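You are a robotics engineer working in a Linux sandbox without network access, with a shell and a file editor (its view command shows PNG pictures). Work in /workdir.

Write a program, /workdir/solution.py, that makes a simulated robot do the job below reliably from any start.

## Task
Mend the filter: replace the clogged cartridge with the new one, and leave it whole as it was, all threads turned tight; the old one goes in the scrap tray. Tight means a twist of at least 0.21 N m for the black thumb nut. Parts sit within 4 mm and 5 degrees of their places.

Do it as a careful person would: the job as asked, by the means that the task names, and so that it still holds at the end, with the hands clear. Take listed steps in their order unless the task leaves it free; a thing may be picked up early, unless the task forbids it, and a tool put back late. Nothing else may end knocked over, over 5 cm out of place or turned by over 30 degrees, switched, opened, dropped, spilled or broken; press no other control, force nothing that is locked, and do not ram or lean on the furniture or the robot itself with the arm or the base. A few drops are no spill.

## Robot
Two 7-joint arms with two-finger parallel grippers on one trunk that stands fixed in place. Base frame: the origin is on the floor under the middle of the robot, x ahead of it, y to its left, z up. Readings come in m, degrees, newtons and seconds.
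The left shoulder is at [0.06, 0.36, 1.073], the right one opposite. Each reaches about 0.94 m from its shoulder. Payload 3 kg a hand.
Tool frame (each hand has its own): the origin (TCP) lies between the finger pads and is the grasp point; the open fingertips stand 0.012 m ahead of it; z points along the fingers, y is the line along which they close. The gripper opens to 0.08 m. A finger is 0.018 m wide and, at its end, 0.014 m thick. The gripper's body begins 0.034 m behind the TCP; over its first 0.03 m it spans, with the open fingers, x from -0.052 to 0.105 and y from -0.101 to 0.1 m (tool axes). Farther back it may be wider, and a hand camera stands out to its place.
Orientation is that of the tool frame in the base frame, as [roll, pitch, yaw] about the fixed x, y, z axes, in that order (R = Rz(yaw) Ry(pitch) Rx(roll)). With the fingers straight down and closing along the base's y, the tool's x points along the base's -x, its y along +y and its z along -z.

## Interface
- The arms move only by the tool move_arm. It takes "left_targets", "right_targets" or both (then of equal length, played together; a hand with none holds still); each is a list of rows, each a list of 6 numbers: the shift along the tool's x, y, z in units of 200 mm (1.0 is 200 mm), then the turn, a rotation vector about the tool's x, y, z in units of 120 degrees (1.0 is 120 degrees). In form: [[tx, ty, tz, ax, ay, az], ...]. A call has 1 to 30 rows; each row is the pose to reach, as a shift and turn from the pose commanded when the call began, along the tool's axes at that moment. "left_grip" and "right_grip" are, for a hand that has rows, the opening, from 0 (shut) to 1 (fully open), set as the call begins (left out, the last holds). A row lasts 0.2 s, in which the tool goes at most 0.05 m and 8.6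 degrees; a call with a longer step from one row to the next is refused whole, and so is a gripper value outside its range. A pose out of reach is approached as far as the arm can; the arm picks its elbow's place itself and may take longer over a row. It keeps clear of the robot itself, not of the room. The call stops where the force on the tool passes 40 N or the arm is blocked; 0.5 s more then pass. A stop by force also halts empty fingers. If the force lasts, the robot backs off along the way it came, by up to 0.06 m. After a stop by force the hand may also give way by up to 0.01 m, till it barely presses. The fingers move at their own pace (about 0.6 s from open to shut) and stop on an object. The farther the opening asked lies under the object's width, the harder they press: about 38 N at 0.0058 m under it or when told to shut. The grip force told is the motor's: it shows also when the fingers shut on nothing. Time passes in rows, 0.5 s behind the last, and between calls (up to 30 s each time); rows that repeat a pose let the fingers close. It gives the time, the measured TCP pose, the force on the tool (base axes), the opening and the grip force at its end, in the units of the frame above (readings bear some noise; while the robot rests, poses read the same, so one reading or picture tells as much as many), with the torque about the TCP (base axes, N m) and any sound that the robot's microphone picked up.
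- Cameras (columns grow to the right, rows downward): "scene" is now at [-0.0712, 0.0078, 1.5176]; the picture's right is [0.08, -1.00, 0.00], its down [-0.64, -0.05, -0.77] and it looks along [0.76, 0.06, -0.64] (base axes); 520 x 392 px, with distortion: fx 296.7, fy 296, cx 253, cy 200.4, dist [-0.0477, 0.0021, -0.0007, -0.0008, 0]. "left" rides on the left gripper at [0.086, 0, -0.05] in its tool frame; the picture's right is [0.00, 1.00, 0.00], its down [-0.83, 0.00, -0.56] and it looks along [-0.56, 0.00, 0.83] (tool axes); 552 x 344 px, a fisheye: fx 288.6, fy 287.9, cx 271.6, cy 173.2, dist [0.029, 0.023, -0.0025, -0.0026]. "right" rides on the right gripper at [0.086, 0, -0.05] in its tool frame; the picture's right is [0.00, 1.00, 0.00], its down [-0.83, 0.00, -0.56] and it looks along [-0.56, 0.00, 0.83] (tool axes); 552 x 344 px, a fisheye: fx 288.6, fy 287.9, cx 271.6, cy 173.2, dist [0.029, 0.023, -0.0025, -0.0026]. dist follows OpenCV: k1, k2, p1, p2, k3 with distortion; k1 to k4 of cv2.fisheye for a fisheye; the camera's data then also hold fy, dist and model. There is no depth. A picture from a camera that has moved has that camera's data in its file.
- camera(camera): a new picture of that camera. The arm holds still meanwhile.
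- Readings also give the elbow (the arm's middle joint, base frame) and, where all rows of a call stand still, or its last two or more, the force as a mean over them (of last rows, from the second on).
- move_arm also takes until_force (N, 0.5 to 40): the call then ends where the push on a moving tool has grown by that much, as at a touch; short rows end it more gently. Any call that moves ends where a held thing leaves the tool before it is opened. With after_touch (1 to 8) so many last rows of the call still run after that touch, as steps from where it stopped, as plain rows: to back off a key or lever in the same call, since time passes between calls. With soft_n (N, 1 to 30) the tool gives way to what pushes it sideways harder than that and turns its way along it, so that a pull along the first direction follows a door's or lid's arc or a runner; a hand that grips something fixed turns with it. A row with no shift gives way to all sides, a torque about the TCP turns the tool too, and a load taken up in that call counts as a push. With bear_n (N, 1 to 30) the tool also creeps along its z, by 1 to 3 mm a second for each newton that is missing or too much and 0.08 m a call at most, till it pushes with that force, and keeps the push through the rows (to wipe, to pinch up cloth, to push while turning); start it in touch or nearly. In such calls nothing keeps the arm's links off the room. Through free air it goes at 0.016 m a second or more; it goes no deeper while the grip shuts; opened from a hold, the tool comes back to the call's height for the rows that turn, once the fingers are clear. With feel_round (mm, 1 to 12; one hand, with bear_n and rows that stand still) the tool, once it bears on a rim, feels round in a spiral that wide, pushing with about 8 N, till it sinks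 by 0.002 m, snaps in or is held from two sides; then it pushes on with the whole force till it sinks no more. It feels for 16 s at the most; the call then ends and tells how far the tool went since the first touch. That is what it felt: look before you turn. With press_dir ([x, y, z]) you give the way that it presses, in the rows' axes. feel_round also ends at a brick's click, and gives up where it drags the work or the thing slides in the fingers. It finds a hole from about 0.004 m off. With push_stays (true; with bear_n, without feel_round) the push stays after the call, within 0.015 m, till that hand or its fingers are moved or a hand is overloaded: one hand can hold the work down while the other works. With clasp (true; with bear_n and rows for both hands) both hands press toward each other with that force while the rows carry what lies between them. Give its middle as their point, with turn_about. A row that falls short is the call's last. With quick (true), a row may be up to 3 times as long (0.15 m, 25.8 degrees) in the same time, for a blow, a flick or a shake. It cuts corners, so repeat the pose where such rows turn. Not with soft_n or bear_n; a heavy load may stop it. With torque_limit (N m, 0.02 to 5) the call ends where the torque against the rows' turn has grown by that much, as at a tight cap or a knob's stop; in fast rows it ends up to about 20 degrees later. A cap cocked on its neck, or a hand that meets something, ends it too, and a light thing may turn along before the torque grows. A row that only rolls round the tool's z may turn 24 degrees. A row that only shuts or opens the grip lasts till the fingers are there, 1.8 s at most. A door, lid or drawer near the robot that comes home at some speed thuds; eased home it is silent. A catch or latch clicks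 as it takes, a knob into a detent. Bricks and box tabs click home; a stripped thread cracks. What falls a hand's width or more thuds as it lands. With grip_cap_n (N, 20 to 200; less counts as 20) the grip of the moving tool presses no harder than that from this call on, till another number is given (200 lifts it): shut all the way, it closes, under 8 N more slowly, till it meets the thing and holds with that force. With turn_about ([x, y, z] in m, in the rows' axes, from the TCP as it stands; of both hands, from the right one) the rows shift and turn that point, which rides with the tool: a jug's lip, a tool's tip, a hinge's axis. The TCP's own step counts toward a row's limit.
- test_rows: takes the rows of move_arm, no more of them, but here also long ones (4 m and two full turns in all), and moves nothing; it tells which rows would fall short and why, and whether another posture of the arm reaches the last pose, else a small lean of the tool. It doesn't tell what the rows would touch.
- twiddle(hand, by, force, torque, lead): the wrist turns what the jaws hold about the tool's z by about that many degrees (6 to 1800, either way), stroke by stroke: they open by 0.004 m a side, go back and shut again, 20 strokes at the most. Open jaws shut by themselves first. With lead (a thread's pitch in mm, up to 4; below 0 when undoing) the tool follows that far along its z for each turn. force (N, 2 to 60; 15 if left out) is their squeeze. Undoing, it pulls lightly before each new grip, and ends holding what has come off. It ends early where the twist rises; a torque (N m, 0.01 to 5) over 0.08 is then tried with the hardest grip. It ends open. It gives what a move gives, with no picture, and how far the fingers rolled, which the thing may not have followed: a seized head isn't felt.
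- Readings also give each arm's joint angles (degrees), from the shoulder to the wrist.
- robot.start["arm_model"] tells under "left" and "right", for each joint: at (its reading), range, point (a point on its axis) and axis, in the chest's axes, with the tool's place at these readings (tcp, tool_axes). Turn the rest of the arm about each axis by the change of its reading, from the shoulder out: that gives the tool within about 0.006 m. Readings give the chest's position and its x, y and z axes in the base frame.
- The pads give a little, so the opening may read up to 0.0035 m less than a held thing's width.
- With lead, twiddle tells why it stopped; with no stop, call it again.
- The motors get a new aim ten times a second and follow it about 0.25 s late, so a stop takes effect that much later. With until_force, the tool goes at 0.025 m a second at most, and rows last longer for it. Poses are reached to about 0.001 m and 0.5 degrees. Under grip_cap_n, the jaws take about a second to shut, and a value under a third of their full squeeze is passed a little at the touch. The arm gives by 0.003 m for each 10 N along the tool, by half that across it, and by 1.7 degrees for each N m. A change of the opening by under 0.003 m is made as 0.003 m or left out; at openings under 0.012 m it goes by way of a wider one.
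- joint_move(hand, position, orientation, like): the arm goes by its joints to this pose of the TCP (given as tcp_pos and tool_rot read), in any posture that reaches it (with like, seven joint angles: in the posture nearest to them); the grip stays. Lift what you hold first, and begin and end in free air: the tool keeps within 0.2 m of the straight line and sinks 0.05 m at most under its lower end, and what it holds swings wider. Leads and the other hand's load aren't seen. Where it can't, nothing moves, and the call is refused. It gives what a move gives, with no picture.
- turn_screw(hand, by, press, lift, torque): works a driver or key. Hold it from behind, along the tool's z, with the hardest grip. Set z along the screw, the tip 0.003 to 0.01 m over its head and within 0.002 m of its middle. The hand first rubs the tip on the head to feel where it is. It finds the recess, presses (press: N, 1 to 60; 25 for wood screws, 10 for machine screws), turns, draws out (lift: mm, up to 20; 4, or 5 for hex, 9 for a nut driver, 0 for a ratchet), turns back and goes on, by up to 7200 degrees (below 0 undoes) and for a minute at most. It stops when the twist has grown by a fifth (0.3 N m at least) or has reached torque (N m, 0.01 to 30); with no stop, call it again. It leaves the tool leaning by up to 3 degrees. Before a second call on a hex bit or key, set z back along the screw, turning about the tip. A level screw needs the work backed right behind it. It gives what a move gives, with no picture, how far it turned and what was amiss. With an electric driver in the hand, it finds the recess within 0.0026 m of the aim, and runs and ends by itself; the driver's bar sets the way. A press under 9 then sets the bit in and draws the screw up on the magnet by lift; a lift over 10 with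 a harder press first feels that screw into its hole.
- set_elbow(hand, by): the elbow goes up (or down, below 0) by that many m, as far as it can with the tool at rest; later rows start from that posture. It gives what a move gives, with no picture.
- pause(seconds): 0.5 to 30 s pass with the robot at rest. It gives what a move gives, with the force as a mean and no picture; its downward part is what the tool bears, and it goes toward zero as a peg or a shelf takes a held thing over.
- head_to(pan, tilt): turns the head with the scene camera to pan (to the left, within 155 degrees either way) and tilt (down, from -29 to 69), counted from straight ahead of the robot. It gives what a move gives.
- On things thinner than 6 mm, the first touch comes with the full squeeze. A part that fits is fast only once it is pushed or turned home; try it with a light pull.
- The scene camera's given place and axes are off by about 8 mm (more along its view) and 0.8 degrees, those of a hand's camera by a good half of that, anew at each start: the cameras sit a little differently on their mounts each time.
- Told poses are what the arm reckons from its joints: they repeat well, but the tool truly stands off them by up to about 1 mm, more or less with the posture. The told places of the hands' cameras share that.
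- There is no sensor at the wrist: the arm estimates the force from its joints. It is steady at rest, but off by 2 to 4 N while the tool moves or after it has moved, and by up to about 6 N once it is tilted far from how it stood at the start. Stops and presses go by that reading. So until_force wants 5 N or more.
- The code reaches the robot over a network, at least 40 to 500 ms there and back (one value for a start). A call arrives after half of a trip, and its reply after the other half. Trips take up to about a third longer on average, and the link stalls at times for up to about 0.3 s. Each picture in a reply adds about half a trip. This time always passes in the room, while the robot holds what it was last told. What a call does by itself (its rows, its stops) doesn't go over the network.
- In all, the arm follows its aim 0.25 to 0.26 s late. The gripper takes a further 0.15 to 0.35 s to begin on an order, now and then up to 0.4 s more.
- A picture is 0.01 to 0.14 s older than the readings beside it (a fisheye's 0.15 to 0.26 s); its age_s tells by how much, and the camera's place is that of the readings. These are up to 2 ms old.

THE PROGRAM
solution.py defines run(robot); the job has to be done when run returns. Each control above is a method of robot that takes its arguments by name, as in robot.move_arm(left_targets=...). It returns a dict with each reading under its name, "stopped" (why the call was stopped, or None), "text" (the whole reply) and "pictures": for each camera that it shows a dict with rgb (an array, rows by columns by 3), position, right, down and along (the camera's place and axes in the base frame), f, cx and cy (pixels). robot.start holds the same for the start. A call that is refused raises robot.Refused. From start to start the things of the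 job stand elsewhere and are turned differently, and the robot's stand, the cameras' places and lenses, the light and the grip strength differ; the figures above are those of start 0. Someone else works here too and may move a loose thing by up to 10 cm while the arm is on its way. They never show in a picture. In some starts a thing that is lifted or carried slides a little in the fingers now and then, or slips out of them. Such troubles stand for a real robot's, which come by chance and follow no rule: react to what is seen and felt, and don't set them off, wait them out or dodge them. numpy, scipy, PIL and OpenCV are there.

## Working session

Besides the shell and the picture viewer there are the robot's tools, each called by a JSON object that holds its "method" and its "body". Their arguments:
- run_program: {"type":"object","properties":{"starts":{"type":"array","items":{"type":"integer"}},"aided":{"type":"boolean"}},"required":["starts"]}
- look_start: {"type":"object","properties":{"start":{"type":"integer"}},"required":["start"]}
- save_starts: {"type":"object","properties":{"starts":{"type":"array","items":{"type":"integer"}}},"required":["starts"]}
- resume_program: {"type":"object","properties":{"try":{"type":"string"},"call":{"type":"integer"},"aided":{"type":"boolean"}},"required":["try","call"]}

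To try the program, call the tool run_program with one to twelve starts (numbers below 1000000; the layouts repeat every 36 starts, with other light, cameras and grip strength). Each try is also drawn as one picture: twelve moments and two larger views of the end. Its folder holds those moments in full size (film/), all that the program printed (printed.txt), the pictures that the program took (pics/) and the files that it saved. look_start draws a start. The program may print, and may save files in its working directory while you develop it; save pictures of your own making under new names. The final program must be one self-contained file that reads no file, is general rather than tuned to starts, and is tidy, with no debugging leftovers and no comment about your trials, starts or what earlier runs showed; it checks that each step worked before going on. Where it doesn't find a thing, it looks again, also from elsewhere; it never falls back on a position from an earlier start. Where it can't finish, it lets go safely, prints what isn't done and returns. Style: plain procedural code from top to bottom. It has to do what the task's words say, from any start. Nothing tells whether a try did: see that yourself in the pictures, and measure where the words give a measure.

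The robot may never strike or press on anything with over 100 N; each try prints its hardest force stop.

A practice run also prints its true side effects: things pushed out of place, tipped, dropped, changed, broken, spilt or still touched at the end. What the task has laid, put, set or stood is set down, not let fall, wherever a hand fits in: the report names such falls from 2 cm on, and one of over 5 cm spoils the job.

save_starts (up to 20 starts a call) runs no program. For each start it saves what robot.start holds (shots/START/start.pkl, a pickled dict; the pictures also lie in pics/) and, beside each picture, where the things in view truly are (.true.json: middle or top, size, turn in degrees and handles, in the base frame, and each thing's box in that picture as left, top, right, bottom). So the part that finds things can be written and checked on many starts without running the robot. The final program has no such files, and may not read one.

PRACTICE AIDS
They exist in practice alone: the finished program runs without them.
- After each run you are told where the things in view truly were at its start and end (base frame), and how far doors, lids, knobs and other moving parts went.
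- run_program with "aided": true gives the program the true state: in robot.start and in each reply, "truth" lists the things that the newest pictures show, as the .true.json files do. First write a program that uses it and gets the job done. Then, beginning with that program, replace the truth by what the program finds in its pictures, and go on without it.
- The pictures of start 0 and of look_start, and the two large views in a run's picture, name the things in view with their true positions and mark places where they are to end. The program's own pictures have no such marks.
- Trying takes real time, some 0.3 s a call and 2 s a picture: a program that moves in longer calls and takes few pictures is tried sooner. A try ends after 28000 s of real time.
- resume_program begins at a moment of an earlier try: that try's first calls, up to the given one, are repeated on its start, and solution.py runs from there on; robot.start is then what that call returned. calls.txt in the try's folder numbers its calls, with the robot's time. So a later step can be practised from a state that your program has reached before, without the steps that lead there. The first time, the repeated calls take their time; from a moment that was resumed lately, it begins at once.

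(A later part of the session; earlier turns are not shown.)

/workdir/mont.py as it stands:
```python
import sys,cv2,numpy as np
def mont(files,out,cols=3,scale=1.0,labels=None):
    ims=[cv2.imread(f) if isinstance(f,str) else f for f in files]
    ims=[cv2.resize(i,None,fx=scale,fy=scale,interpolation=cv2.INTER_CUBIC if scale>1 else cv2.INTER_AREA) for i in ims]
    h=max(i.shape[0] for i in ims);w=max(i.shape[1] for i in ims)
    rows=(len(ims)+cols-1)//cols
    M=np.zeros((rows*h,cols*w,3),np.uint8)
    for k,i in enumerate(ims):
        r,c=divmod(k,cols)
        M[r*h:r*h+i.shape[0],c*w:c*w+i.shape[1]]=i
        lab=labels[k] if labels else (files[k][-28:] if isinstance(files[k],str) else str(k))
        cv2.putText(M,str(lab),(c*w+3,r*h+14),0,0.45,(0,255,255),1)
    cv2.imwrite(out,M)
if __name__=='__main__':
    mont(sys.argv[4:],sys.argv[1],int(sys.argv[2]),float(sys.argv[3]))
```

```bash
cd /workdir; sed -n 800,1160p dev/main.py
```

```text
def lift():
    """Lifts the held part off the table, or off the rod."""
    hand, name, _ = state["held"]
    floor = (ROD_TIP if apart(held_top(), place("base")) < 0.02 else TABLE) + THINGS[name]["height"]
    rise(hand, tcp(hand)[2] + floor + 0.022 - held_top()[2], 0.012)
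    if held_top()[2] < floor + 0.011:
        raise Stuck(f"the {name} does not come free")
    if name in state["stack"]:
        state["stack"].remove(name)


def set_down(top, slack):
    """Stands the held part at a place, and lets go if it touches down within the slack. Tells whether it did."""
    hand, name, offset = state["held"]
    angles = approach(hand, name, top, upright(stance(hand)))[0]
    goal = top - attitude(angles) @ offset
    if not travel(hand, goal + 0.03 * UP, angles):
        return False
    for _ in range(3):
        if not move(hand, goal - 0.0005 * UP, angles, until_force=9) or tcp(hand)[2] < goal[2] + 0.001:
            break
    if tcp(hand)[2] > goal[2] + slack:
        rise(hand, goal[2] + 0.05)
        return False
    state["place"][name] = level(held_top(), top[2])
    let_go(hand, name)
    return True


def park():
    hand, name, _ = state["held"]
    refused = []
    for slack in SLACKS:
        refused.append(parking_place(hand, name, upright(stance(hand)), refused))
        if set_down(refused[-1], slack):
            return True
    raise Stuck(f"the {name} cannot be set down")


def discard():
    """Stands the held cartridge in the tray, and looks whether it is in there."""
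    hand, name, _ = state["held"]
    for slack in SLACKS:
        angles = approach(hand, name, place("tray") + 0.03 * UP)[0]
        travel(hand, level(place("tray") - 0.085 * direction(angles[0]), TABLE + 0.14), angles)
        tray = spot(look(hand), "tray", 0.15)
        if tray is not None:
            state["place"]["tray"] = tray
        if tray is not None and set_down(level(tray, TABLE + 0.004 + THINGS[name]["height"]), slack):
            return in_tray(name, hand)
    park()
    search("tray")
    return False


def in_tray(name, hand):
    angles = stance(hand)
    travel(hand, level(place(name) - 0.06 * direction(angles[0]), TABLE + 0.18), angles)
    find("tray", hand, 0.15)
    find(name, hand, 0.15)
    return apart(place(name), place("tray")) < 0.035


def check_grip(view):
    """Updates where the held part sits in the fingers. One that has slid down in them looks smaller."""
    hand, name, _ = state["held"]
    top, size = outline(view, name, held_top(), 0.006)
    if 0.8 < size < 1.1:
        top = along_sight(view, top, 1 / size) if size < 0.975 else top
        state["held"] = hand, name, (top - tcp(hand)) @ tool_axes(hand)


def aim_at_rod(angles):
    """Brings the held part's bore just over the rod, going by one picture that shows both."""
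    hand, name, _ = state["held"]
    thing = THINGS[name]
    z = ROD_TIP + 0.012 + thing["height"]
    for back in np.array([0, 0.03, 0.06]) + (0.095 if name == "housing" else 0.045):
        top = level(place("base") - back * direction(angles[0]), z)
        if not travel(hand, top - attitude(angles) @ state["held"][2], angles):
            continue
        view = look(hand)
        check_grip(view)
        view = blanked(view, held_top() + (thing["radius"] + 0.001) * AROUND)
        base = fit(view, "base", place("base"))
        if base is None:
            base = spot(view, "base", 0.15)
        if base is not None:
            moved, state["place"]["base"] = apart(base, place("base")), base
            if moved < 0.01:
                goal = level(base, z) - attitude(angles) @ state["held"][2]
                rise(hand, goal[2])
                move(hand, goal, angles, 0.02)
                move(hand, goal - 0.007 * UP, angles)
                return settle(hand, goal - 0.007 * UP, angles)
    return False


def thread_on():
    """Lowers the held part over the rod, feeling for it where it catches. Tells whether it sits at its place."""
    hand, name, _ = state["held"]
    angles = approach(hand, name, landing(name))[0]
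    if aim_at_rod(angles):
        goal = landing(name) - 0.0015 * UP - attitude(angles) @ state["held"][2]
        for attempt in range(6):
            move(hand, goal, angles, until_force=7 if attempt == 0 else 10)
            if held_top()[2] < landing(name)[2] + 0.002 + 0.0006 * attempt:
                released = held_top()
                state["stack"].append(name)
                let_go(hand, name)
                find("base", hand, 0.03)
                if apart(place("base"), released) < 0.005:
                    return True
                state["stack"].remove(name)
                state["place"][name] = level(released, TABLE + THINGS[name]["height"])
                return False
            if attempt % 2 == 1:
                act("move_arm", **{hand + "_targets": [[0.0] * 6] * 3}, bear_n=7, feel_round=4,
                    press_dir=(-UP @ tool_axes(hand)).tolist())
                goal = level(tcp(hand), goal[2])
        lift()
    park()
    search("base")
    return False


def lying_grasp(hand, name, middle, heading, turn, lean, shift):
    """The grasp point and stance for a lying part, and their clearance, which is -1 out of the arm's reach."""
    goal = middle + shift * direction(heading) + 0.005 * UP
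    angles = np.array([-SIDE[hand] * (-SIDE[hand] * (heading + turn) % 360), lean, 0])
    reach = apart(goal - 0.27 * attitude(angles)[:, 2], state["shoulder"][hand])
    gap = clearance(hand_points(hand, goal, angles, opening_for(name)), {name})
    return goal, angles, min(gap, 0.02) - 0.01 * (reach - 0.6) if reach < 0.77 and abs(angles[0]) < 267 else -1


def take_lying(name, middle, heading, grasps):
    """Lifts a lying part by the roomiest of the grasps (turn, lean, shift). Gives that grasp if it holds the part."""
    ways = [(hand, grasp, *lying_grasp(hand, name, middle, heading, *grasp)) for hand in SIDE for grasp in grasps]
    hand, grasp, goal, angles, gap = max(ways, key=lambda way: way[-1])
    if gap > -0.004:
        rest(hand, True)
        set_jaws(hand, opening_for(name))
        top = middle + THINGS[name]["height"] / 2 * direction(heading + grasp[0])
        if travel(hand, goal + 0.08 * UP, angles) and grip(hand, name, top, goal, angles):
            rise(hand, ROD_TIP + 0.05)
            return grasp
    return None


def lay_aside(grasp, by_its_end):
    """Lays the held part down where it has most room, with its top toward the robot."""
    hand, name, _ = state["held"]
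    thing, heading = THINGS[name], -200 * SIDE[hand]
    axis = np.linspace(-0.5, 0.5, 5)[:, None] * thing["height"] * direction(heading)
    spots = grid(place("base"), TABLE + thing["radius"], 0.36, 0.02).reshape(-1, 3)
    spots = spots[(inland(spots[:, None] + axis).min(1) > 0.03) & (room(spots) > 0.05)]
    gaps = np.min([[clearance(middle + axis - thing["radius"] * UP, {name}) - thing["radius"] - 0.005,
                    lying_grasp(hand, name, middle, heading, *grasp)[2],
                    lying_grasp(hand, name, middle, heading, *by_its_end)[2]] for middle in spots], axis=1)
    middle = spots[np.argmax(gaps)]
    goal, angles, _ = lying_grasp(hand, name, middle, heading, *grasp)
    if max(gaps) < 0 or not travel(hand, level(goal, ROD_TIP + 0.05), angles):
        raise Stuck(f"there is no room to stand the {name} up")
    move(hand, goal, angles, until_force=8)
    state["place"][name] = level(middle, TABLE + 2 * thing["radius"])
    let_go(hand, name)


def stand_up(name):
    """Stands up a tall part that has fallen over, first laying it where there is room. Tells whether it did."""
    end = THINGS[name]["height"] / 2 - 0.01
    by_its_end = [(0, LEAN - 83, end), (180, LEAN - 83, -end)][:1 if name == "housing" else 2]
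    anywhere = [(turn, lean, shift) for turn in (0, 180) for lean in (-12, 0, 12) for shift in (-end, 0, end)]
    for _ in range(3 if end > 0.005 else 0):
        score, middle, heading = spot_lying(list(viewpoints(name)), name)
        if score < 1:
            break
        state["place"][name] = level(middle, TABLE + 2 * THINGS[name]["radius"])
        try:
            if take_lying(name, middle, heading, by_its_end):
                rest(state["held"][0])
                return park()
            grasp = take_lying(name, middle, heading, anywhere)
            if grasp:
                lay_aside(grasp, by_its_end[0])
        except Slipped:
            recover()
            return True
    return False


def recover():
    """Frees the hand after a slip and finds out where the part has gone."""
    hand, name, _ = state["held"]
    top, height = held_top(), THINGS[name]["height"]
    print(f"The {name} slipped out of the fingers.")
    let_go(hand, name)
    if name in state["stack"]:
        state["stack"].remove(name)
    state["place"][name] = level(top, TABLE + height)
    on_rod = apart(top, place("base")) < 0.008 and top[2] - height < ROD_TIP - 0.004
    if not on_rod and apart(top, place("base")) < 0.08:
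        seen = (fit(view, name, landing(name)) for view in viewpoints("base"))
        on_rod = any(top is not None and apart(top, place("base")) < 0.004 for top in seen)
    if on_rod:
        state["stack"].append(name)
    else:
        find(name, hand, 0.1)


def carry(name, deliver):
    """Takes a part and delivers it, beginning anew when it has been moved, has slipped or does not go in."""
    wanted_gap = 0.015
    for _ in range(8):
        loose = name not in state["stack"]
        try:
            if take(name, wanted_gap):
                hand = state["held"][0]
                if deliver is thread_on and not loose:
                    let_go(hand, name)
                    return
                lift()
                if upright(stance(hand)) and deliver is not park:
                    park()
                    wanted_gap = 0.004
                elif deliver():
                    return
        except Slipped:
            recover()
    raise Stuck(f"the {name} could not be brought to its place")


# ---------------------------------------------------------------- the thumb nut

def reach_nut(hand, top):
    """Brings the upright, open hand round the nut. Two views from opposite sides give the rod's axis."""
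    for _ in range(5):
        rest(hand, True)
        set_jaws(hand, opening_for("thumb nut"))
        seen = []
        for heading in (-200, -20):
            there = travel(hand, level(place("base"), ROD_TIP + 0.045), np.array([SIDE[hand] * heading, 0, 0]))
            seen.append(spot(look(hand), "base", 0.03) if there else None)
        if seen[0] is None or seen[1] is None:
            search("base")
            continue
        state["place"]["base"] = np.mean(seen, axis=0)
        if apart(*seen) < 0.006:
            goal, angles = level(place("base"), top - 0.003), np.array([SIDE[hand] * -90, 0, 0])
            move(hand, level(goal, tcp(hand)[2]), angles)
            if not move(hand, goal, angles, until_force=12) and settle(hand, goal, angles):
                base = fit(look(hand), "base", place("base"), 0.004)
                if base is not None and apart(base, goal) < 0.003:
                    return
            rise(hand, ROD_TIP + 0.045)
    raise Stuck("the hand does not get round the thumb nut")


def unscrew(hand):
    name = "thumb nut"
    reach_nut(hand, place(name)[2])
    for _ in range(8):
        stopped = act("twiddle", hand=hand, by=-900, force=25, torque=0.7, lead=-PITCH)
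        if "come off" in str(stopped):
            break
    else:
        raise Stuck("the thumb nut does not come off")
    set_jaws(hand, 0)
    state["held"] = hand, name, 0.003 * UP @ tool_axes(hand)
    try:
        lift()
        park()
    except Slipped:
        recover()
        if name in state["stack"]:
            unscrew(hand)


def twist(hand, degrees, squeeze, torque):
    """Turns the nut down. Tells whether it was the torque that ended the turn."""
    return "torque" in str(act("twiddle", hand=hand, by=degrees, force=squeeze, torque=torque, lead=PITCH))


def tighten(hand):
    """Screws the nut down and then tight. Tells whether that worked and took the turns that the thread has."""
    name = "thumb nut"
    lowest = place(name)[2] - 0.004
    reach_nut(hand, landing(name)[2])
    turns, tight = 0, False
    for _ in range(8):
        rise(hand, lowest)
        snug = twist(hand, 720, 20, SNUG)
        turns += state["reading"]["fingers rolled"] / 360
        tight = snug and sum(twist(hand, 40, 60, torque) for torque in TIGHT) > 0
        if tight:
            break
    let_go(hand, name)
    return tight and THREAD_START - turns * PITCH / 1000 < TABLE + THINGS[name]["seat"] + 0.002


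def give_up():
    """Stands a part that is still held on the table, if that can be done."""
    try:
        if state["held"]:
            park()
    except (Stuck, Slipped, state["robot"].Refused):
        if state["held"]:
            hand, name, _ = state["held"]
            state["held"] = None
            move(hand, level(tcp(hand), TABLE + 0.015), until_force=8)
            let_go(hand, name)


def run(robot):
    state.clear()
    state.update(robot=robot, reading=robot.start, held=None,
                 mount={camera: np.zeros(6) for camera in ("scene", "left", "right")},
                 shoulder={hand: np.add(robot.start["arm_model"][hand]["point"][0], robot.start["chest position"])
                           for hand in SIDE},
                 stack=["clogged cartridge", "carbon block", "sealing disc", "housing", "thumb nut"])
    try:
        survey()
        turner = nearer_hand(place("base"))
        state["hand"] = {"thumb nut": turner, "housing": "right", "new cartridge": "right",
                         "sealing disc": "left", "carbon block": "left", "clogged cartridge": "left"}
        unscrew(turner)
        carry("housing", park)
        carry("sealing disc", park)
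        carry("carbon block", park)
        carry("clogged cartridge", discard)
        carry("new cartridge", thread_on)
        carry("carbon block", thread_on)
        carry("sealing disc", thread_on)
        for attempt in range(2):
            if attempt:
                unscrew(turner)
                carry("housing", park)
            carry("housing", thread_on)
            carry("thumb nut", thread_on)
            if tighten(turner):
                break
        else:
            raise Stuck("the thumb nut does not turn down tight on the housing")
        print("The filter is mended.")
    except (Stuck, robot.Refused) as reason:
        print(f"The filter is not mended: {reason}. On the rod: {', '.join(state['stack']) or 'nothing'}.")
        give_up()
    for hand in SIDE:
        go(hand, *home(hand, upright(stance(hand))))
```

```bash
cd /workdir; cat pic.py; cat lg.py; cat dev/logger.py; ls runs | tail -15; python3 pic.py 3 0.8 023_start155:85 102 118 141 150 199
```

```text
import sys,glob,re,json,cv2,numpy as np
from mont import mont
def pics(run):
    calls=[int(m[1]) for l in open(f'runs/{run}/log.txt') if (m:=re.match(r' *#(\d+) cam',l))]
    files=[f for f in sorted(glob.glob(f'runs/{run}/pics/*.png'),key=lambda f:int(f.split('/')[-1].split('_')[0])) if '/000_' not in f]
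    return dict(zip(calls,files))
def load(f):
    d=json.load(open(f[:-4]+'.json')); d={k:(np.array(v) if isinstance(v,list) else v) for k,v in d.items()}
    d['rgb']=cv2.imread(f)[...,::-1].copy(); return d
if __name__=='__main__':
    F=[];L=[]
    for a in sys.argv[3:]:
        if ':' in a: run,a=a.split(':')
        F.append(pics(run)[int(a)]); L.append(f'{run}#{a}')
    mont(F,'m1.png',int(sys.argv[1]),float(sys.argv[2]),L)
import sys,re
# usage: lg.py run [mode] [from] [to] ; mode s = steps only (with times), f = full
f=sys.argv[1]; mode=sys.argv[2] if len(sys.argv)>2 else 's'
lo=int(sys.argv[3]) if len(sys.argv)>3 else 0; hi=int(sys.argv[4]) if len(sys.argv)>4 else 1e9
n=0;t=0
for l in open(f'runs/{f}/log.txt'):
    l=l.rstrip(); m=re.match(r' *#(\d+)',l)
    if m:
        n=int(m[1]); k=re.search(r' t=(\d+)',l)
        if k and ' cam ' not in l: t=int(k[1])
    if not lo<=n<=hi: continue
    l=re.sub(r'stopped in row (\d+) \(\w+ hand\): ',r'r\1 ',l).replace('the force on the tool changed by as much as was asked','force').replace('; the commanded pose is now the m','').replace('clogged cartridge','old').replace('new cartridge','new').replace('carbon ','').replace('sealing ','').replace('thumb ','').replace('until_force','uf').replace(', ',',')
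    l=re.sub(r'; the comm.*','',l)
    if mode=='f':
        if ' cam ' in l: print(re.sub(r' t=\d+','',l),end=' '); continue
        print(l[:230])
    elif mode=='n':
        if ' cam ' in l: print(re.sub(r' t=\d+','',l),end=' '); continue
        print(re.sub(r' J \[.*?\]','',l)[:200])
    elif not m and not re.match(r' *(= |> rest|< |> lift)',l): print(l[:150],f'#{n} t{t}')
    elif mode=='v' and not m and re.match(r' *(= |< )',l): print(l[:150])
    elif m and ('STOP' in l and mode=='v' or 'REFUSED' in l): print(re.sub(r' J \[.*?\]','',l)[:200])


# ================================================================ development logger (not part of the final program)
import time as _time, traceback as _tb
_run = run
_L = {"f": None, "depth": 0, "n": 0, "truth": {}}
_NAMES = {"base": "water filter base", "tray": "scrap tray", "housing": "clear filter housing", "thumb nut": "black thumb nut",
          "carbon block": "black carbon block", "sealing disc": "blue sealing disc"}


def _log(*a):
    _L["f"].write(" " * _L["depth"] + " ".join(str(x) for x in a) + "\n"); _L["f"].flush()


def _fmt(v):
        return "view" if "rgb" in v else "{..}"
    if isinstance(v, np.ndarray):
        return "[" + " ".join("%.4f" % x for x in v.ravel()[:6]) + "]"
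    if isinstance(v, (tuple, list)):
        return "(" + ",".join(_fmt(x) for x in v[:4]) + ")"
    if isinstance(v, float):
        return "%.3f" % v
    return getattr(v, "__name__", str(v))


def _true(name):
    for k, t in _L["truth"].items():
        if k == _NAMES.get(name, name) or k.endswith(name.split()[-1]) and name not in ("new cartridge", "clogged cartridge"):
            return np.array(t.get("centre", t.get("top")))


SLIP_P = 0
_rng = np.random.default_rng()


def _emulate(robot, k):
    """Development only: lets go of the carried part in mid-move, to exercise the recovery."""
    if not state["held"]:
        _L["plan"] = None
        return None
    hand, name, _ = state["held"]
    if _L.get("plan") is None:
        _L["plan"] = _rng.uniform(0.03, 0.26) if _rng.random() < SLIP_P and _L.get("slips", 0) < 6 else 99
    if hand + "_targets" not in k or len(k) > 1:
        return None
    rows = np.vstack([np.zeros(6), k[hand + "_targets"]])
    path = np.cumsum(0.2 * np.linalg.norm(np.diff(rows[:, :3], axis=0), axis=1))
    if path[-1] < _L["plan"]:
        _L["plan"] -= path[-1]
        return None
    i = max(0, int(np.argmax(path >= _L["plan"])) - 1)
    if i:
        robot.move_arm(**{hand + "_targets": rows[1:i + 1].tolist()})
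    rest_rows = (rows[i + 1:i + 5] - rows[i]) * [1, 1, 1, 0, 0, 0]
    r = robot.move_arm(**{hand + "_targets": rest_rows.tolist(), hand + "_grip": opening_for(name) / 0.08})
    robot.pause(seconds=2)
    found = None
    for cam in ("scene", hand):
        t = robot.camera(camera=cam).get("truth") or []
        for x in t["things"] if isinstance(t, dict) else t:
            if x["name"] == _NAMES.get(name, name):
                found = x
    _L["slips"] = _L.get("slips", 0) + 1
    _log("#%d cam scene" % _L["n"]); _log("#%d cam %s" % (_L["n"] + 1000, hand))
    _log("EMU", name, "from", "rod" if name in state["stack"] or apart(tcp(hand), place("base")) < 0.02 else "table", "tcp", np.round(1000 * (np.array(r[hand + "_tcp_pos"]) - level(place("base"), TABLE))).astype(int).tolist(),
         "->", found and (np.round(1000 * (np.array(found["centre"]) - level(place("base"), TABLE))).astype(int).tolist(), "tilt", found.get("tilt")))
    return dict(r, stopped="the held thing left the tool")


class _Robot:
    def __init__(self, robot):
        self._r, self.start, self.Refused = robot, robot.start, robot.Refused

    def __getattr__(self, name):
        def call(**k):
            _L["n"] += 1
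            short = {a: (len(v) if a.endswith("targets") else _fmt(v)) for a, v in k.items()}
            try:
                r = (SLIP_P and name == "move_arm" and _emulate(self._r, k)) or getattr(self._r, name)(**k)
            except Exception as e:
                _log("#%d REFUSED" % _L["n"], name, short, e)
                raise
            if r.get("truth"):
                t = r["truth"]
                t = t["things"] if isinstance(t, dict) else t
                _L["truth"] = {x["name"]: x for x in t}
                for x in t:
                    p = np.array(x.get("centre", x.get("top"))); old = _L.setdefault("last", {}).get(x["name"])
                    held = state.get("held") and _true(state["held"][1]) is not None and np.allclose(_true(state["held"][1]), p)
                    if old is not None and not held and np.linalg.norm(p - old) > 0.004:
                        _log("TRUTH", x["name"], _fmt(old), "->", _fmt(p), "tilt", x.get("tilt"))
                    _L["last"][x["name"]] = None if held else p
            hand = k.get("hand") or ("left" if "left_targets" in k else "right" if "right_targets" in k else None)
            if name == "camera":
                _log("#%d cam" % _L["n"], k["camera"], "t=%.0f" % r.get("time", 0))
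            elif hand:
                keep, state["reading"] = state["reading"], r
                a = stance(hand); state["reading"] = keep
                opts = " ".join("%s=%s" % (x, y) for x, y in short.items() if x != "hand").replace(hand + "_targets=", "rows=").replace(hand + "_", "")
                _log("#%d" % _L["n"], name.replace("move_arm", "mv"), hand[0].upper(), opts, "t=%.0f" % r["time"], _fmt(np.array(r[hand + "_tcp_pos"])),
                     "h%.1f l%.1f" % tuple(a[:2]), "gap%.1f" % (1000 * r[hand + "_finger_gap"]), "Tz%.2f" % r[hand + "_ft_torque"][2] if a[1] < 5 else "", "F", np.round(r[hand + "_contact_force"]).astype(int).tolist(),
                     "J", np.round(r[hand + "_joint angles"]).astype(int).tolist(), ("STOP:" + str(r["stopped"])[:110]) if r["stopped"] else "",
                     *[ln[:200] for ln in r["text"].split("\n") if any(w in ln.lower() for w in ("sound", "thud", "crack", "felt", "rolled", "short", "click"))])
            return r
        return call


def _wrap(name):
    f = globals()[name]

    def g(*a, **k):
        quiet = name in ("spot", "fit", "parking_place")
        if name == "fit" and _L.get("in_spot"):
            return f(*a, **k)
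        if not quiet:
            _log(">", name, *[_fmt(x) for x in a])
        _L["depth"] += 1
        _L["in_spot"] = name == "spot"
        t0 = _time.process_time()
        try:
            r = f(*a, **k)
        except Exception as e:
            _L["depth"] -= 1
            _log("!", name, repr(e))
            raise
        _L["in_spot"] = False
        _L["depth"] -= 1
        if quiet:
            top = r
            true = _true(a[1]) if name != "parking_place" else None
            err = "" if top is None or true is None else "err(%.1f %.1f)" % tuple(1000 * (top - true)[:2])
            _log("=", name, a[1], _fmt(top), err)
        elif name in ("calibrate", "chart"):
            _log("<", name, {h: np.round(1000 * m, 1).tolist() for h, m in state["mount"].items() if m.any()}, _fmt(state["place"]["base"]),
                 state["facing"], "%.3f %.3f" % (state["front"], state["end"]))
        elif name == "check_grip":
            t = _true(state["held"][1])
            _log("< grip", _fmt(held_top()), "" if t is None else "err(%.1f %.1f %.1f)" % tuple(1000 * (held_top() - t - THINGS[state["held"][1]]["height"] / 2 * UP)))
        elif r is not None:
            _log("<", name, _fmt(r))
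        return r
    g.__name__ = name
    globals()[name] = g


for _n in ("spot fit parking_place spot_lying take_lying lay_aside grip check_grip chart search calibrate survey take lift set_down park discard in_tray aim_at_rod thread_on recover carry "
           "reach_nut unscrew withstands tighten give_up regrip stand_up free_base").split():
    if _n in globals():
        _wrap(_n)


POST = False
TOPPLE_P = 0
_lift = lift


def lift():
    """Development only: tips a tall part out of the fingers, to exercise stand_up."""
    _lift()
    hand, name, offset = state["held"]
    if THINGS[name]["height"] > 0.03 and _rng.random() < TOPPLE_P and name not in _L.setdefault("toppled", []) and not upright(stance(hand)):
        _L["toppled"].append(name)
        top = parking_place(hand, name, True, [])
        for _ in range(200):
            t = level(place("base") + _rng.uniform(0.11, 0.2) * direction(state["facing"] + 180 + _rng.uniform(10, 110) * (1 if hand == "right" else -1)), top[2])
            if inland(t) > 0.05 and clearance(part_points(name, t), {name}) > 0.012 and approach(hand, name, t)[1] > 0.008:
                top = t
                break
        angles = approach(hand, name, top)[0]
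        if not travel(hand, top - attitude(angles) @ offset + 0.03 * UP, angles):
            return
        turn = _rng.uniform(-10, 40) * -SIDE[hand]
        move(hand, tcp(hand) - (0.02 if name == "housing" else 0.012) * UP, angles + [turn, -30 if name == "housing" else -48, 0])
        held, state["held"] = state["held"], None
        set_jaws(hand, 0.08)
        rise(hand, tcp(hand)[2] + 0.06)
        move(hand, tcp(hand), angles)
        state["robot"].camera(camera="scene")
        t = _L["truth"].get(_NAMES.get(name, name))
        _log("EMU", name, t and (np.round(1000 * (np.array(t["centre"]) - level(place("base"), TABLE))).astype(int).tolist(), "tilt", t.get("tilt"), "yaw", t.get("yaw")))
        state["held"] = held
        raise Slipped


def _post():
    hand = state["away"]
    move(hand, level(tcp(hand), 0.999))
    set_jaws(hand, 0)
    for sign, n in ((1, 7),):
        for k in range(n):
            act("move_arm", **{hand + "_targets": [[0, 0, 0, 0, 0, sign * 1.0 / 120]] * 3})
            act("pause", seconds=0.5)
            tq = state["reading"][hand + "_ft_torque"]
            state["robot"].camera(camera=hand)
            _log("POST", sign, k, tq, "h%.1f" % stance(hand)[0], [(n, t["yaw"]) for n, t in _L["truth"].items() if "nut" in n or "base" in n])
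    let_go(hand, "thumb nut")


def run(robot):
    _L["f"] = open("log.txt", "w")
    if SLIP_P or TOPPLE_P:
        globals()["tighten"] = lambda hand: True
    try:
        _run(_Robot(robot))
        if POST and robot.start.get("truth") and "thumb nut" in state["stack"] and "new cartridge" in state["stack"]:
            _post()
    except Exception:
        _log(_tb.format_exc())
        print(_tb.format_exc()[-600:])
    _log("END t=%.0f" % state["reading"]["time"])
f1_start33
f1_start34
f1_start35
f1_start4
f1_start5
f1_start6
f1_start7
f1_start8
f1_start9
f2_start14
f2_start3
f3_start22
f3_start29
f4_start13
f4_start33
```

View /workdir/m1.png

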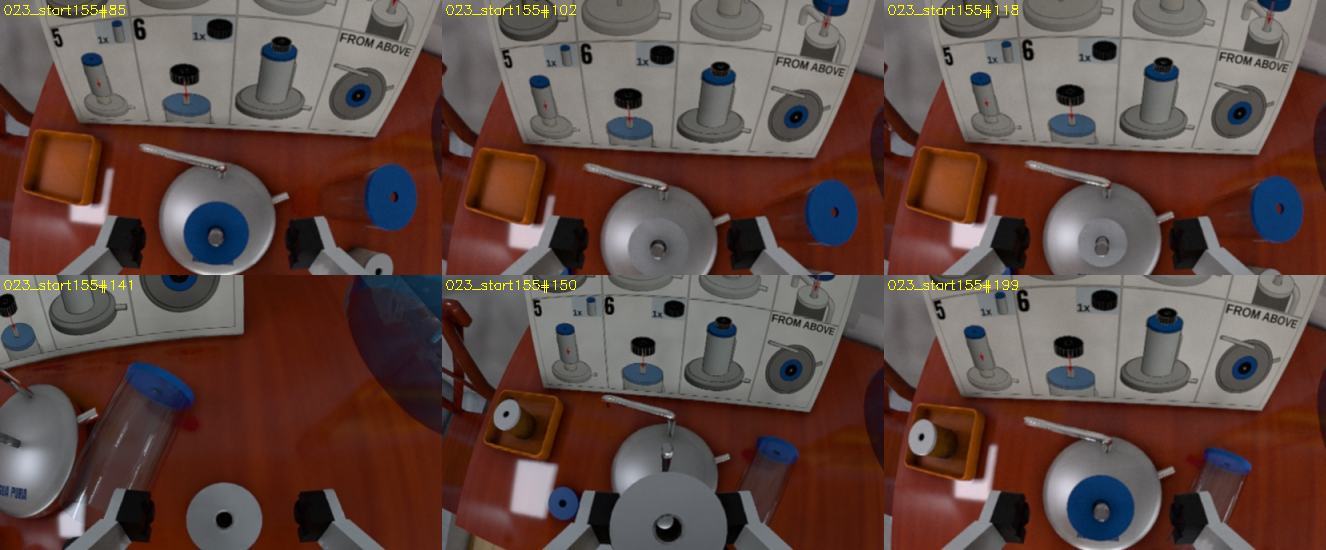

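```bash
cd /workdir; python3 lg.py 023_start155 n 60 82; echo ...; python3 lg.py 023_start155 n 118 146; python3 pic.py 3 0.8 023_start155:68 126 133 135; cat runs/023_start155/printed.txt
```

```text
   #60 mv L rows=3 t=306 [0.6269 0.0256 0.9096] h239.2 l0.1 gap54.2 Tz-0.12 F [0,0,0]
  < set_down True
 < park True
> carry housing park
 > take housing 0.015
  #61 mv R rows=1 grip=1.000 t=307 [0.5204 -0.4403 1.1104] h-35.7 l57.0 gap80.0  F [-3,-1,1]
  #62 mv L rows=7 t=309 [0.6286 0.0243 1.1108] h239.2 l0.1 gap54.2 Tz-0.21 F [-1,1,0]
  #63 mv L rows=15 t=313 [0.4813 0.4411 1.1116] h180.0 l0.2 gap54.2 Tz-0.14 F [-1,-1,2]
  #64 mv L rows=1 t=314 [0.4801 0.4397 1.1101] h180.1 l0.2 gap54.2 Tz-0.09 F [0,0,0]
  #65 joint_move L position=(0.480,0.440,1.110) orientation=(180.000,0.000,180.000) like=(-8,-23,-2,136) t=315 [0.4801 0.4402 1.1092] h180.1 l-0.3 gap54.2 Tz-0.17 F [-1,1,0]
  #66 mv R rows=20 t=320 [0.7135 0.1002 1.0338] h8.3 l56.8 gap80.0  F [-1,-3,0]
  #68 cam right   = spot base [0.7173 0.0995 0.8675]
  > grip right housing [0.7173 0.0995 0.9840] [0.7143 0.0991 0.9670] [8.0035 57.0000 0.0000]
   #69 mv R rows=1 t=322 [0.7142 0.0989 1.0339] h7.5 l57.3 gap80.0  F [0,-4,2]
   #70 mv R rows=3 uf=14 t=326 [0.7138 0.0995 0.9664] h8.1 l57.0 gap80.0  F [-1,-3,3]
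   #71 mv R rows=1 t=326 [0.7142 0.0982 0.9675] h8.1 l56.9 gap80.0  F [-1,-2,0]
   #72 mv R rows=1 t=327 [0.7147 0.1000 0.9667] h8.1 l56.9 gap80.0  F [-1,-4,0]
   #73 mv R rows=1 grip=0.000 t=329 [0.7147 0.1000 0.9668] h8.0 l57.0 gap57.0  F [-2,-4,0]
  < grip True
 < take True
 > lift
  #74 mv R rows=19 t=334 [0.7149 0.0998 1.1135] h8.0 l57.0 gap57.0  F [-2,-2,2]
 > park
  = parking_place housing [0.7473 -0.0505 0.9600]
  > set_down [0.7473 -0.0505 0.9600] 0.009
   #75 mv R rows=6 t=336 [0.7446 -0.0499 1.1138] h-2.6 l56.7 gap57.0  F [0,-4,1]
   #76 mv R rows=5 t=337 [0.7462 -0.0484 0.9729] h-2.7 l57.2 gap57.0  F [-2,-3,1]
   #77 mv R rows=2 uf=9 t=339 [0.7450 -0.0506 0.9427] h-3.3 l57.2 gap57.0  F [-1,-4,2]
   #78 mv R rows=1 grip=1.000 t=340 [0.7447 -0.0507 0.9419] h-3.3 l57.2 gap80.0  F [-2,-3,1]
   #79 mv R rows=3 t=342 [0.7442 -0.0506 0.9868] h-3.3 l57.1 gap80.0  F [-1,-2,3]
  < set_down True
 < park True
> carry disc park
 > take disc 0.015
  #80 joint_move L position=(0.520,0.440,1.110) orientation=(180.000,-57.000,36.000) like=(-9,-29,-1,154) t=344 [0.5198 0.4398 1.1105] h35.8 l57.1 gap54.2  F [-1,1,1]
  #81 mv L rows=1 grip=0.800 t=345 [0.5198 0.4400 1.1100] h36.0 l57.1 gap64.2  F [-1,1,1]
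  #82 mv R rows=16 t=350 [0.5214 -0.4394 1.1120] h-35.7 l57.0 gap80.0  F [0,-1,1]
...
  #118 cam left   = spot base [0.7173 0.1001 0.8675]
  #119 mv L rows=1 t=412 [0.7170 0.0996 1.0337] h5.5 l57.0 gap64.0  F [-1,0,1]
  > grip left old [0.7173 0.1001 0.9260] [0.7173 0.1001 0.9150] [5.4249 57.0000 0.0000]
   #120 mv L rows=1 t=413 [0.7174 0.1007 1.0338] h5.4 l57.1 gap64.0  F [1,1,2]
   #121 mv L rows=4 uf=14 t=418 [0.7172 0.1003 0.9153] h5.4 l57.1 gap64.0  F [0,0,1]
   #122 mv L rows=1 grip=0.000 t=420 [0.7171 0.1002 0.9152] h5.4 l57.1 gap41.4  F [0,0,0]
  < grip True
 < take True
 > lift
  #123 mv L rows=19 t=424 [0.7179 0.1001 1.0613] h5.4 l57.1 gap41.4  F [-1,-1,1]
 > discard
  #124 mv L rows=8 t=427 [0.6684 0.2930 0.9917] h10.4 l56.9 gap41.4  F [-1,-1,-2]
  #126 cam left   = spot tray [0.7501 0.3151 0.8760]
  > set_down [0.7501 0.3151 0.9060] 0.009
   #127 mv L rows=4 t=431 [0.7501 0.3156 0.9252] h17.4 l57.1 gap41.4  F [0,-2,-2]
   #128 mv L rows=2 uf=9 t=433 [0.7496 0.3153 0.8951] h17.3 l57.0 gap41.4  F [-1,0,0]
   #129 mv L rows=1 grip=0.800 t=434 [0.7495 0.3154 0.8950] h17.4 l57.1 gap64.4  F [0,0,-1]
   #130 mv L rows=3 t=435 [0.7498 0.3151 0.9400] h17.4 l57.1 gap64.4  F [0,0,-2]
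  < set_down True
  > in_tray old left
   #131 mv L rows=4 t=437 [0.6922 0.2974 1.0308] h17.2 l56.7 gap64.4  F [0,2,0]
   #133 cam left    = spot tray [0.7531 0.3161 0.8760]
   #135 cam left    = spot old [0.7501 0.3155 0.9020]
  < in_tray True
 < discard True
> carry new thread_on
 > take new 0.015
  #136 mv R rows=1 t=440 [0.5199 -0.4394 1.1101] h-35.6 l57.0 gap80.0  F [-1,-1,-2]
  #137 mv R rows=1 grip=0.800 t=442 [0.5199 -0.4397 1.1101] h-36.0 l57.0 gap64.0  F [-1,-2,0]
  #138 mv L rows=8 t=444 [0.5198 0.4405 1.1093] h36.1 l57.4 gap64.4  F [-1,0,0]
  #139 mv R rows=15 t=448 [0.6647 -0.0848 0.9385] h-2.8 l56.8 gap64.0  F [-2,-3,1]
  #141 cam right   = spot new [0.6659 -0.0856 0.9020]
  > grip right new [0.6659 -0.0856 0.9020] [0.6659 -0.0856 0.8910] [-2.5968 57.0000 0.0000]
   #142 mv R rows=1 t=450 [0.6662 -0.0849 0.9380] h-2.5 l57.3 gap64.0  F [-2,-4,1]
   #143 mv R rows=2 uf=14 t=453 [0.6664 -0.0860 0.8911] h-2.2 l57.3 gap64.0  F [-3,-4,1]
   #144 mv R rows=1 t=453 [0.6656 -0.0862 0.8912] h-2.9 l56.7 gap64.0  F [-2,-3,2]
   #145 mv R rows=1 t=454 [0.6653 -0.0845 0.8908] h-2.6 l56.8 gap64.0  F [-2,-2,1]
   #146 mv R rows=1 grip=0.000 t=456 [0.6653 -0.0846 0.8910] h-2.5 l56.8 gap40.0  F [-2,-3,2]
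  < grip True
 < take True
 > lift
The filter is mended.
```

View /workdir/m1.png

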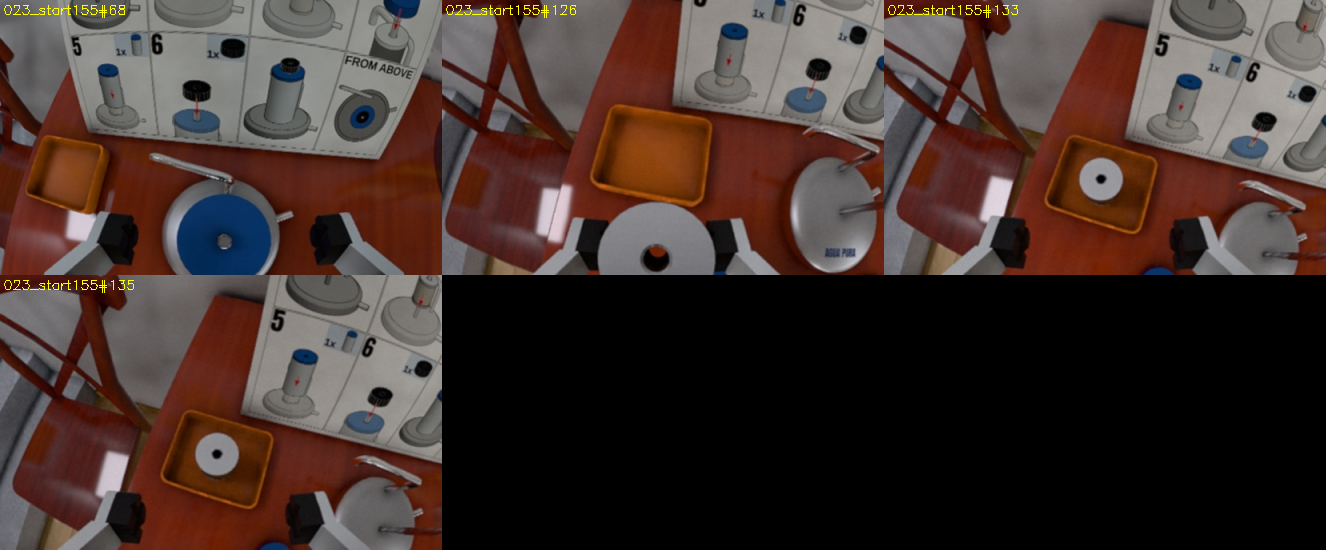

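```bash
cd /workdir; ls runs/023_start155/film; python3 lg.py 023_start155 v 200 420 | head -120; python3 - <<'E'
from mont import mont
import glob
f=sorted(glob.glob('runs/023_start155/film/*'))
mont(f[4:8],'m2.png',2,0.9,[x.split('/')[-1] for x in f[4:8]])
E
```

```text
00_0s.png
01_25s.png
02_48s.png
03_90s.png
04_294s.png
05_353s.png
06_441s.png
07_516s.png
08_642s.png
09_795s.png
10_984s.png
11_1153s.png
  = spot housing None
  > search housing #205 t545
   = spot housing [0.7177 -0.0501 0.9600]
  < search True
 < take False
 > take housing 0.015 #208 t549
  = spot housing None
  > search housing #213 t559
   = spot housing [0.7175 -0.0501 0.9600]
  < search True
  > grip right housing [0.7175 -0.0501 0.9600] [0.7145 -0.0500 0.9430] [-1.7665 57.0000 0.0000] #217 t566
  < grip False
 < take False
 > take housing 0.015 #224 t575
  = spot housing None
  > search housing #229 t584
   = spot housing [0.7176 -0.0499 0.9600]
  < search True
  > grip right housing [0.7176 -0.0499 0.9600] [0.7146 -0.0498 0.9430] [-1.7570 57.0000 0.0000] #233 t591
  < grip False
 < take False
 > take housing 0.015 #238 t599
  = spot housing None
  > search housing #243 t608
   = spot housing [0.7177 -0.0498 0.9600]
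  < search True
  > grip right housing [0.7177 -0.0498 0.9600] [0.7147 -0.0497 0.9430] [-1.7470 57.0000 0.0000] #247 t615
  < grip False
 < take False
 > take housing 0.015 #254 t624
  = spot housing None
  > search housing #259 t633
   = spot housing [0.6952 -0.0319 0.9600]
  < search True
 < take False
 > take housing 0.015 #262 t636
  = spot housing None
  > search housing #267 t646
   = spot housing None
   = spot housing None
   = spot housing None
   = spot housing None
   = spot housing None
  < search False
  > stand_up housing #286 t677
   > spot_lying (view,view,view,view) housing #305 t708
   < spot_lying (2.499,[0.7136 -0.0195 0.8790],336)
   > take_lying housing [0.7136 -0.0195 0.8790] 336 ((0,-26.000,0.045)) #305 t708
   > take_lying housing [0.7136 -0.0195 0.8790] 336 ((0,-12,-0.045),(0,-12,0),(0,-12,0.045),(0,0,-0.045)) #305 t708
    > grip right housing [0.6633 0.0029 0.8790] [0.7547 -0.0378 0.8840] [-204.0000 0.0000 0.0000] #309 t722
    < grip True
   < take_lying (180,0,0.045)
   > lay_aside (180,0,0.045) (0,-26.000,0.045) #315 t732
   > spot_lying (view,view,view,view) housing #340 t784
   < spot_lying (3.313,[0.6604 -0.1916 0.8790],156)
   > take_lying housing [0.6604 -0.1916 0.8790] 156 ((0,-26.000,0.045)) #340 t784
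    > grip right housing [0.6101 -0.1692 0.8790] [0.6193 -0.1733 0.8840] [-204.0000 -26.0000 0.0000] #344 t798
    < grip True
   < take_lying (0,-26.000,0.045)
   > park #352 t815
    = parking_place housing [0.7470 -0.0500 0.9600]
    > set_down [0.7470 -0.0500 0.9600] 0.009 #352 t815
    < set_down True
   < park True
  < stand_up True
 < take False
 > take housing 0.015 #356 t824
  = spot housing [0.7346 -0.0532 0.9600]
 < take False
 > take housing 0.015 #361 t833
  = spot housing [0.7347 -0.0532 0.9600]
  > grip right housing [0.7347 -0.0532 0.9600] [0.7317 -0.0531 0.9430] [-2.5414 57.0000 0.0000] #366 t844
  < grip True
 < take True
 > thread_on #370 t851
  > aim_at_rod [8.0017 57.0000 0.0000] #370 t851
   > check_grip view #373 t854
   < grip [0.6224 0.0875 1.1212]
   = fit base [0.7172 0.0991 0.8675]
  < aim_at_rod True
  = spot base [0.7173 0.0997 0.8675]
 < thread_on True
> carry nut thread_on #381 t868
 > take nut 0.015 #381 t868
  = spot nut [0.6285 0.0261 0.8680]
  > grip left nut [0.6285 0.0261 0.8680] [0.6266 0.0256 0.8680] [14.4832 50.0000 0.0000] #387 t882
  < grip True
 < take True
 > thread_on #391 t887
  > aim_at_rod [5.3911 50.0000 0.0000] #391 t887
   > check_grip view #395 t891
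   < grip [0.6719 0.0962 1.0284]
   = fit base [0.7171 0.0999 0.8675]
  < aim_at_rod True
  #398 mv L rows=1 uf=7 t=896 [0.7150 0.0997 1.0097] h5.3 l50.0 gap30.4  F [1,0,-2] STOP:r1 force
  = spot base [0.7172 0.1000 0.8675]
 < thread_on True
> tighten left #402 t898
 > reach_nut left 1.010 #402 t898
  = spot base [0.7173 0.1005 0.8675]
  = spot base [0.7173 0.1001 0.8675]
  = fit base [0.7175 0.0996 0.8675]
```

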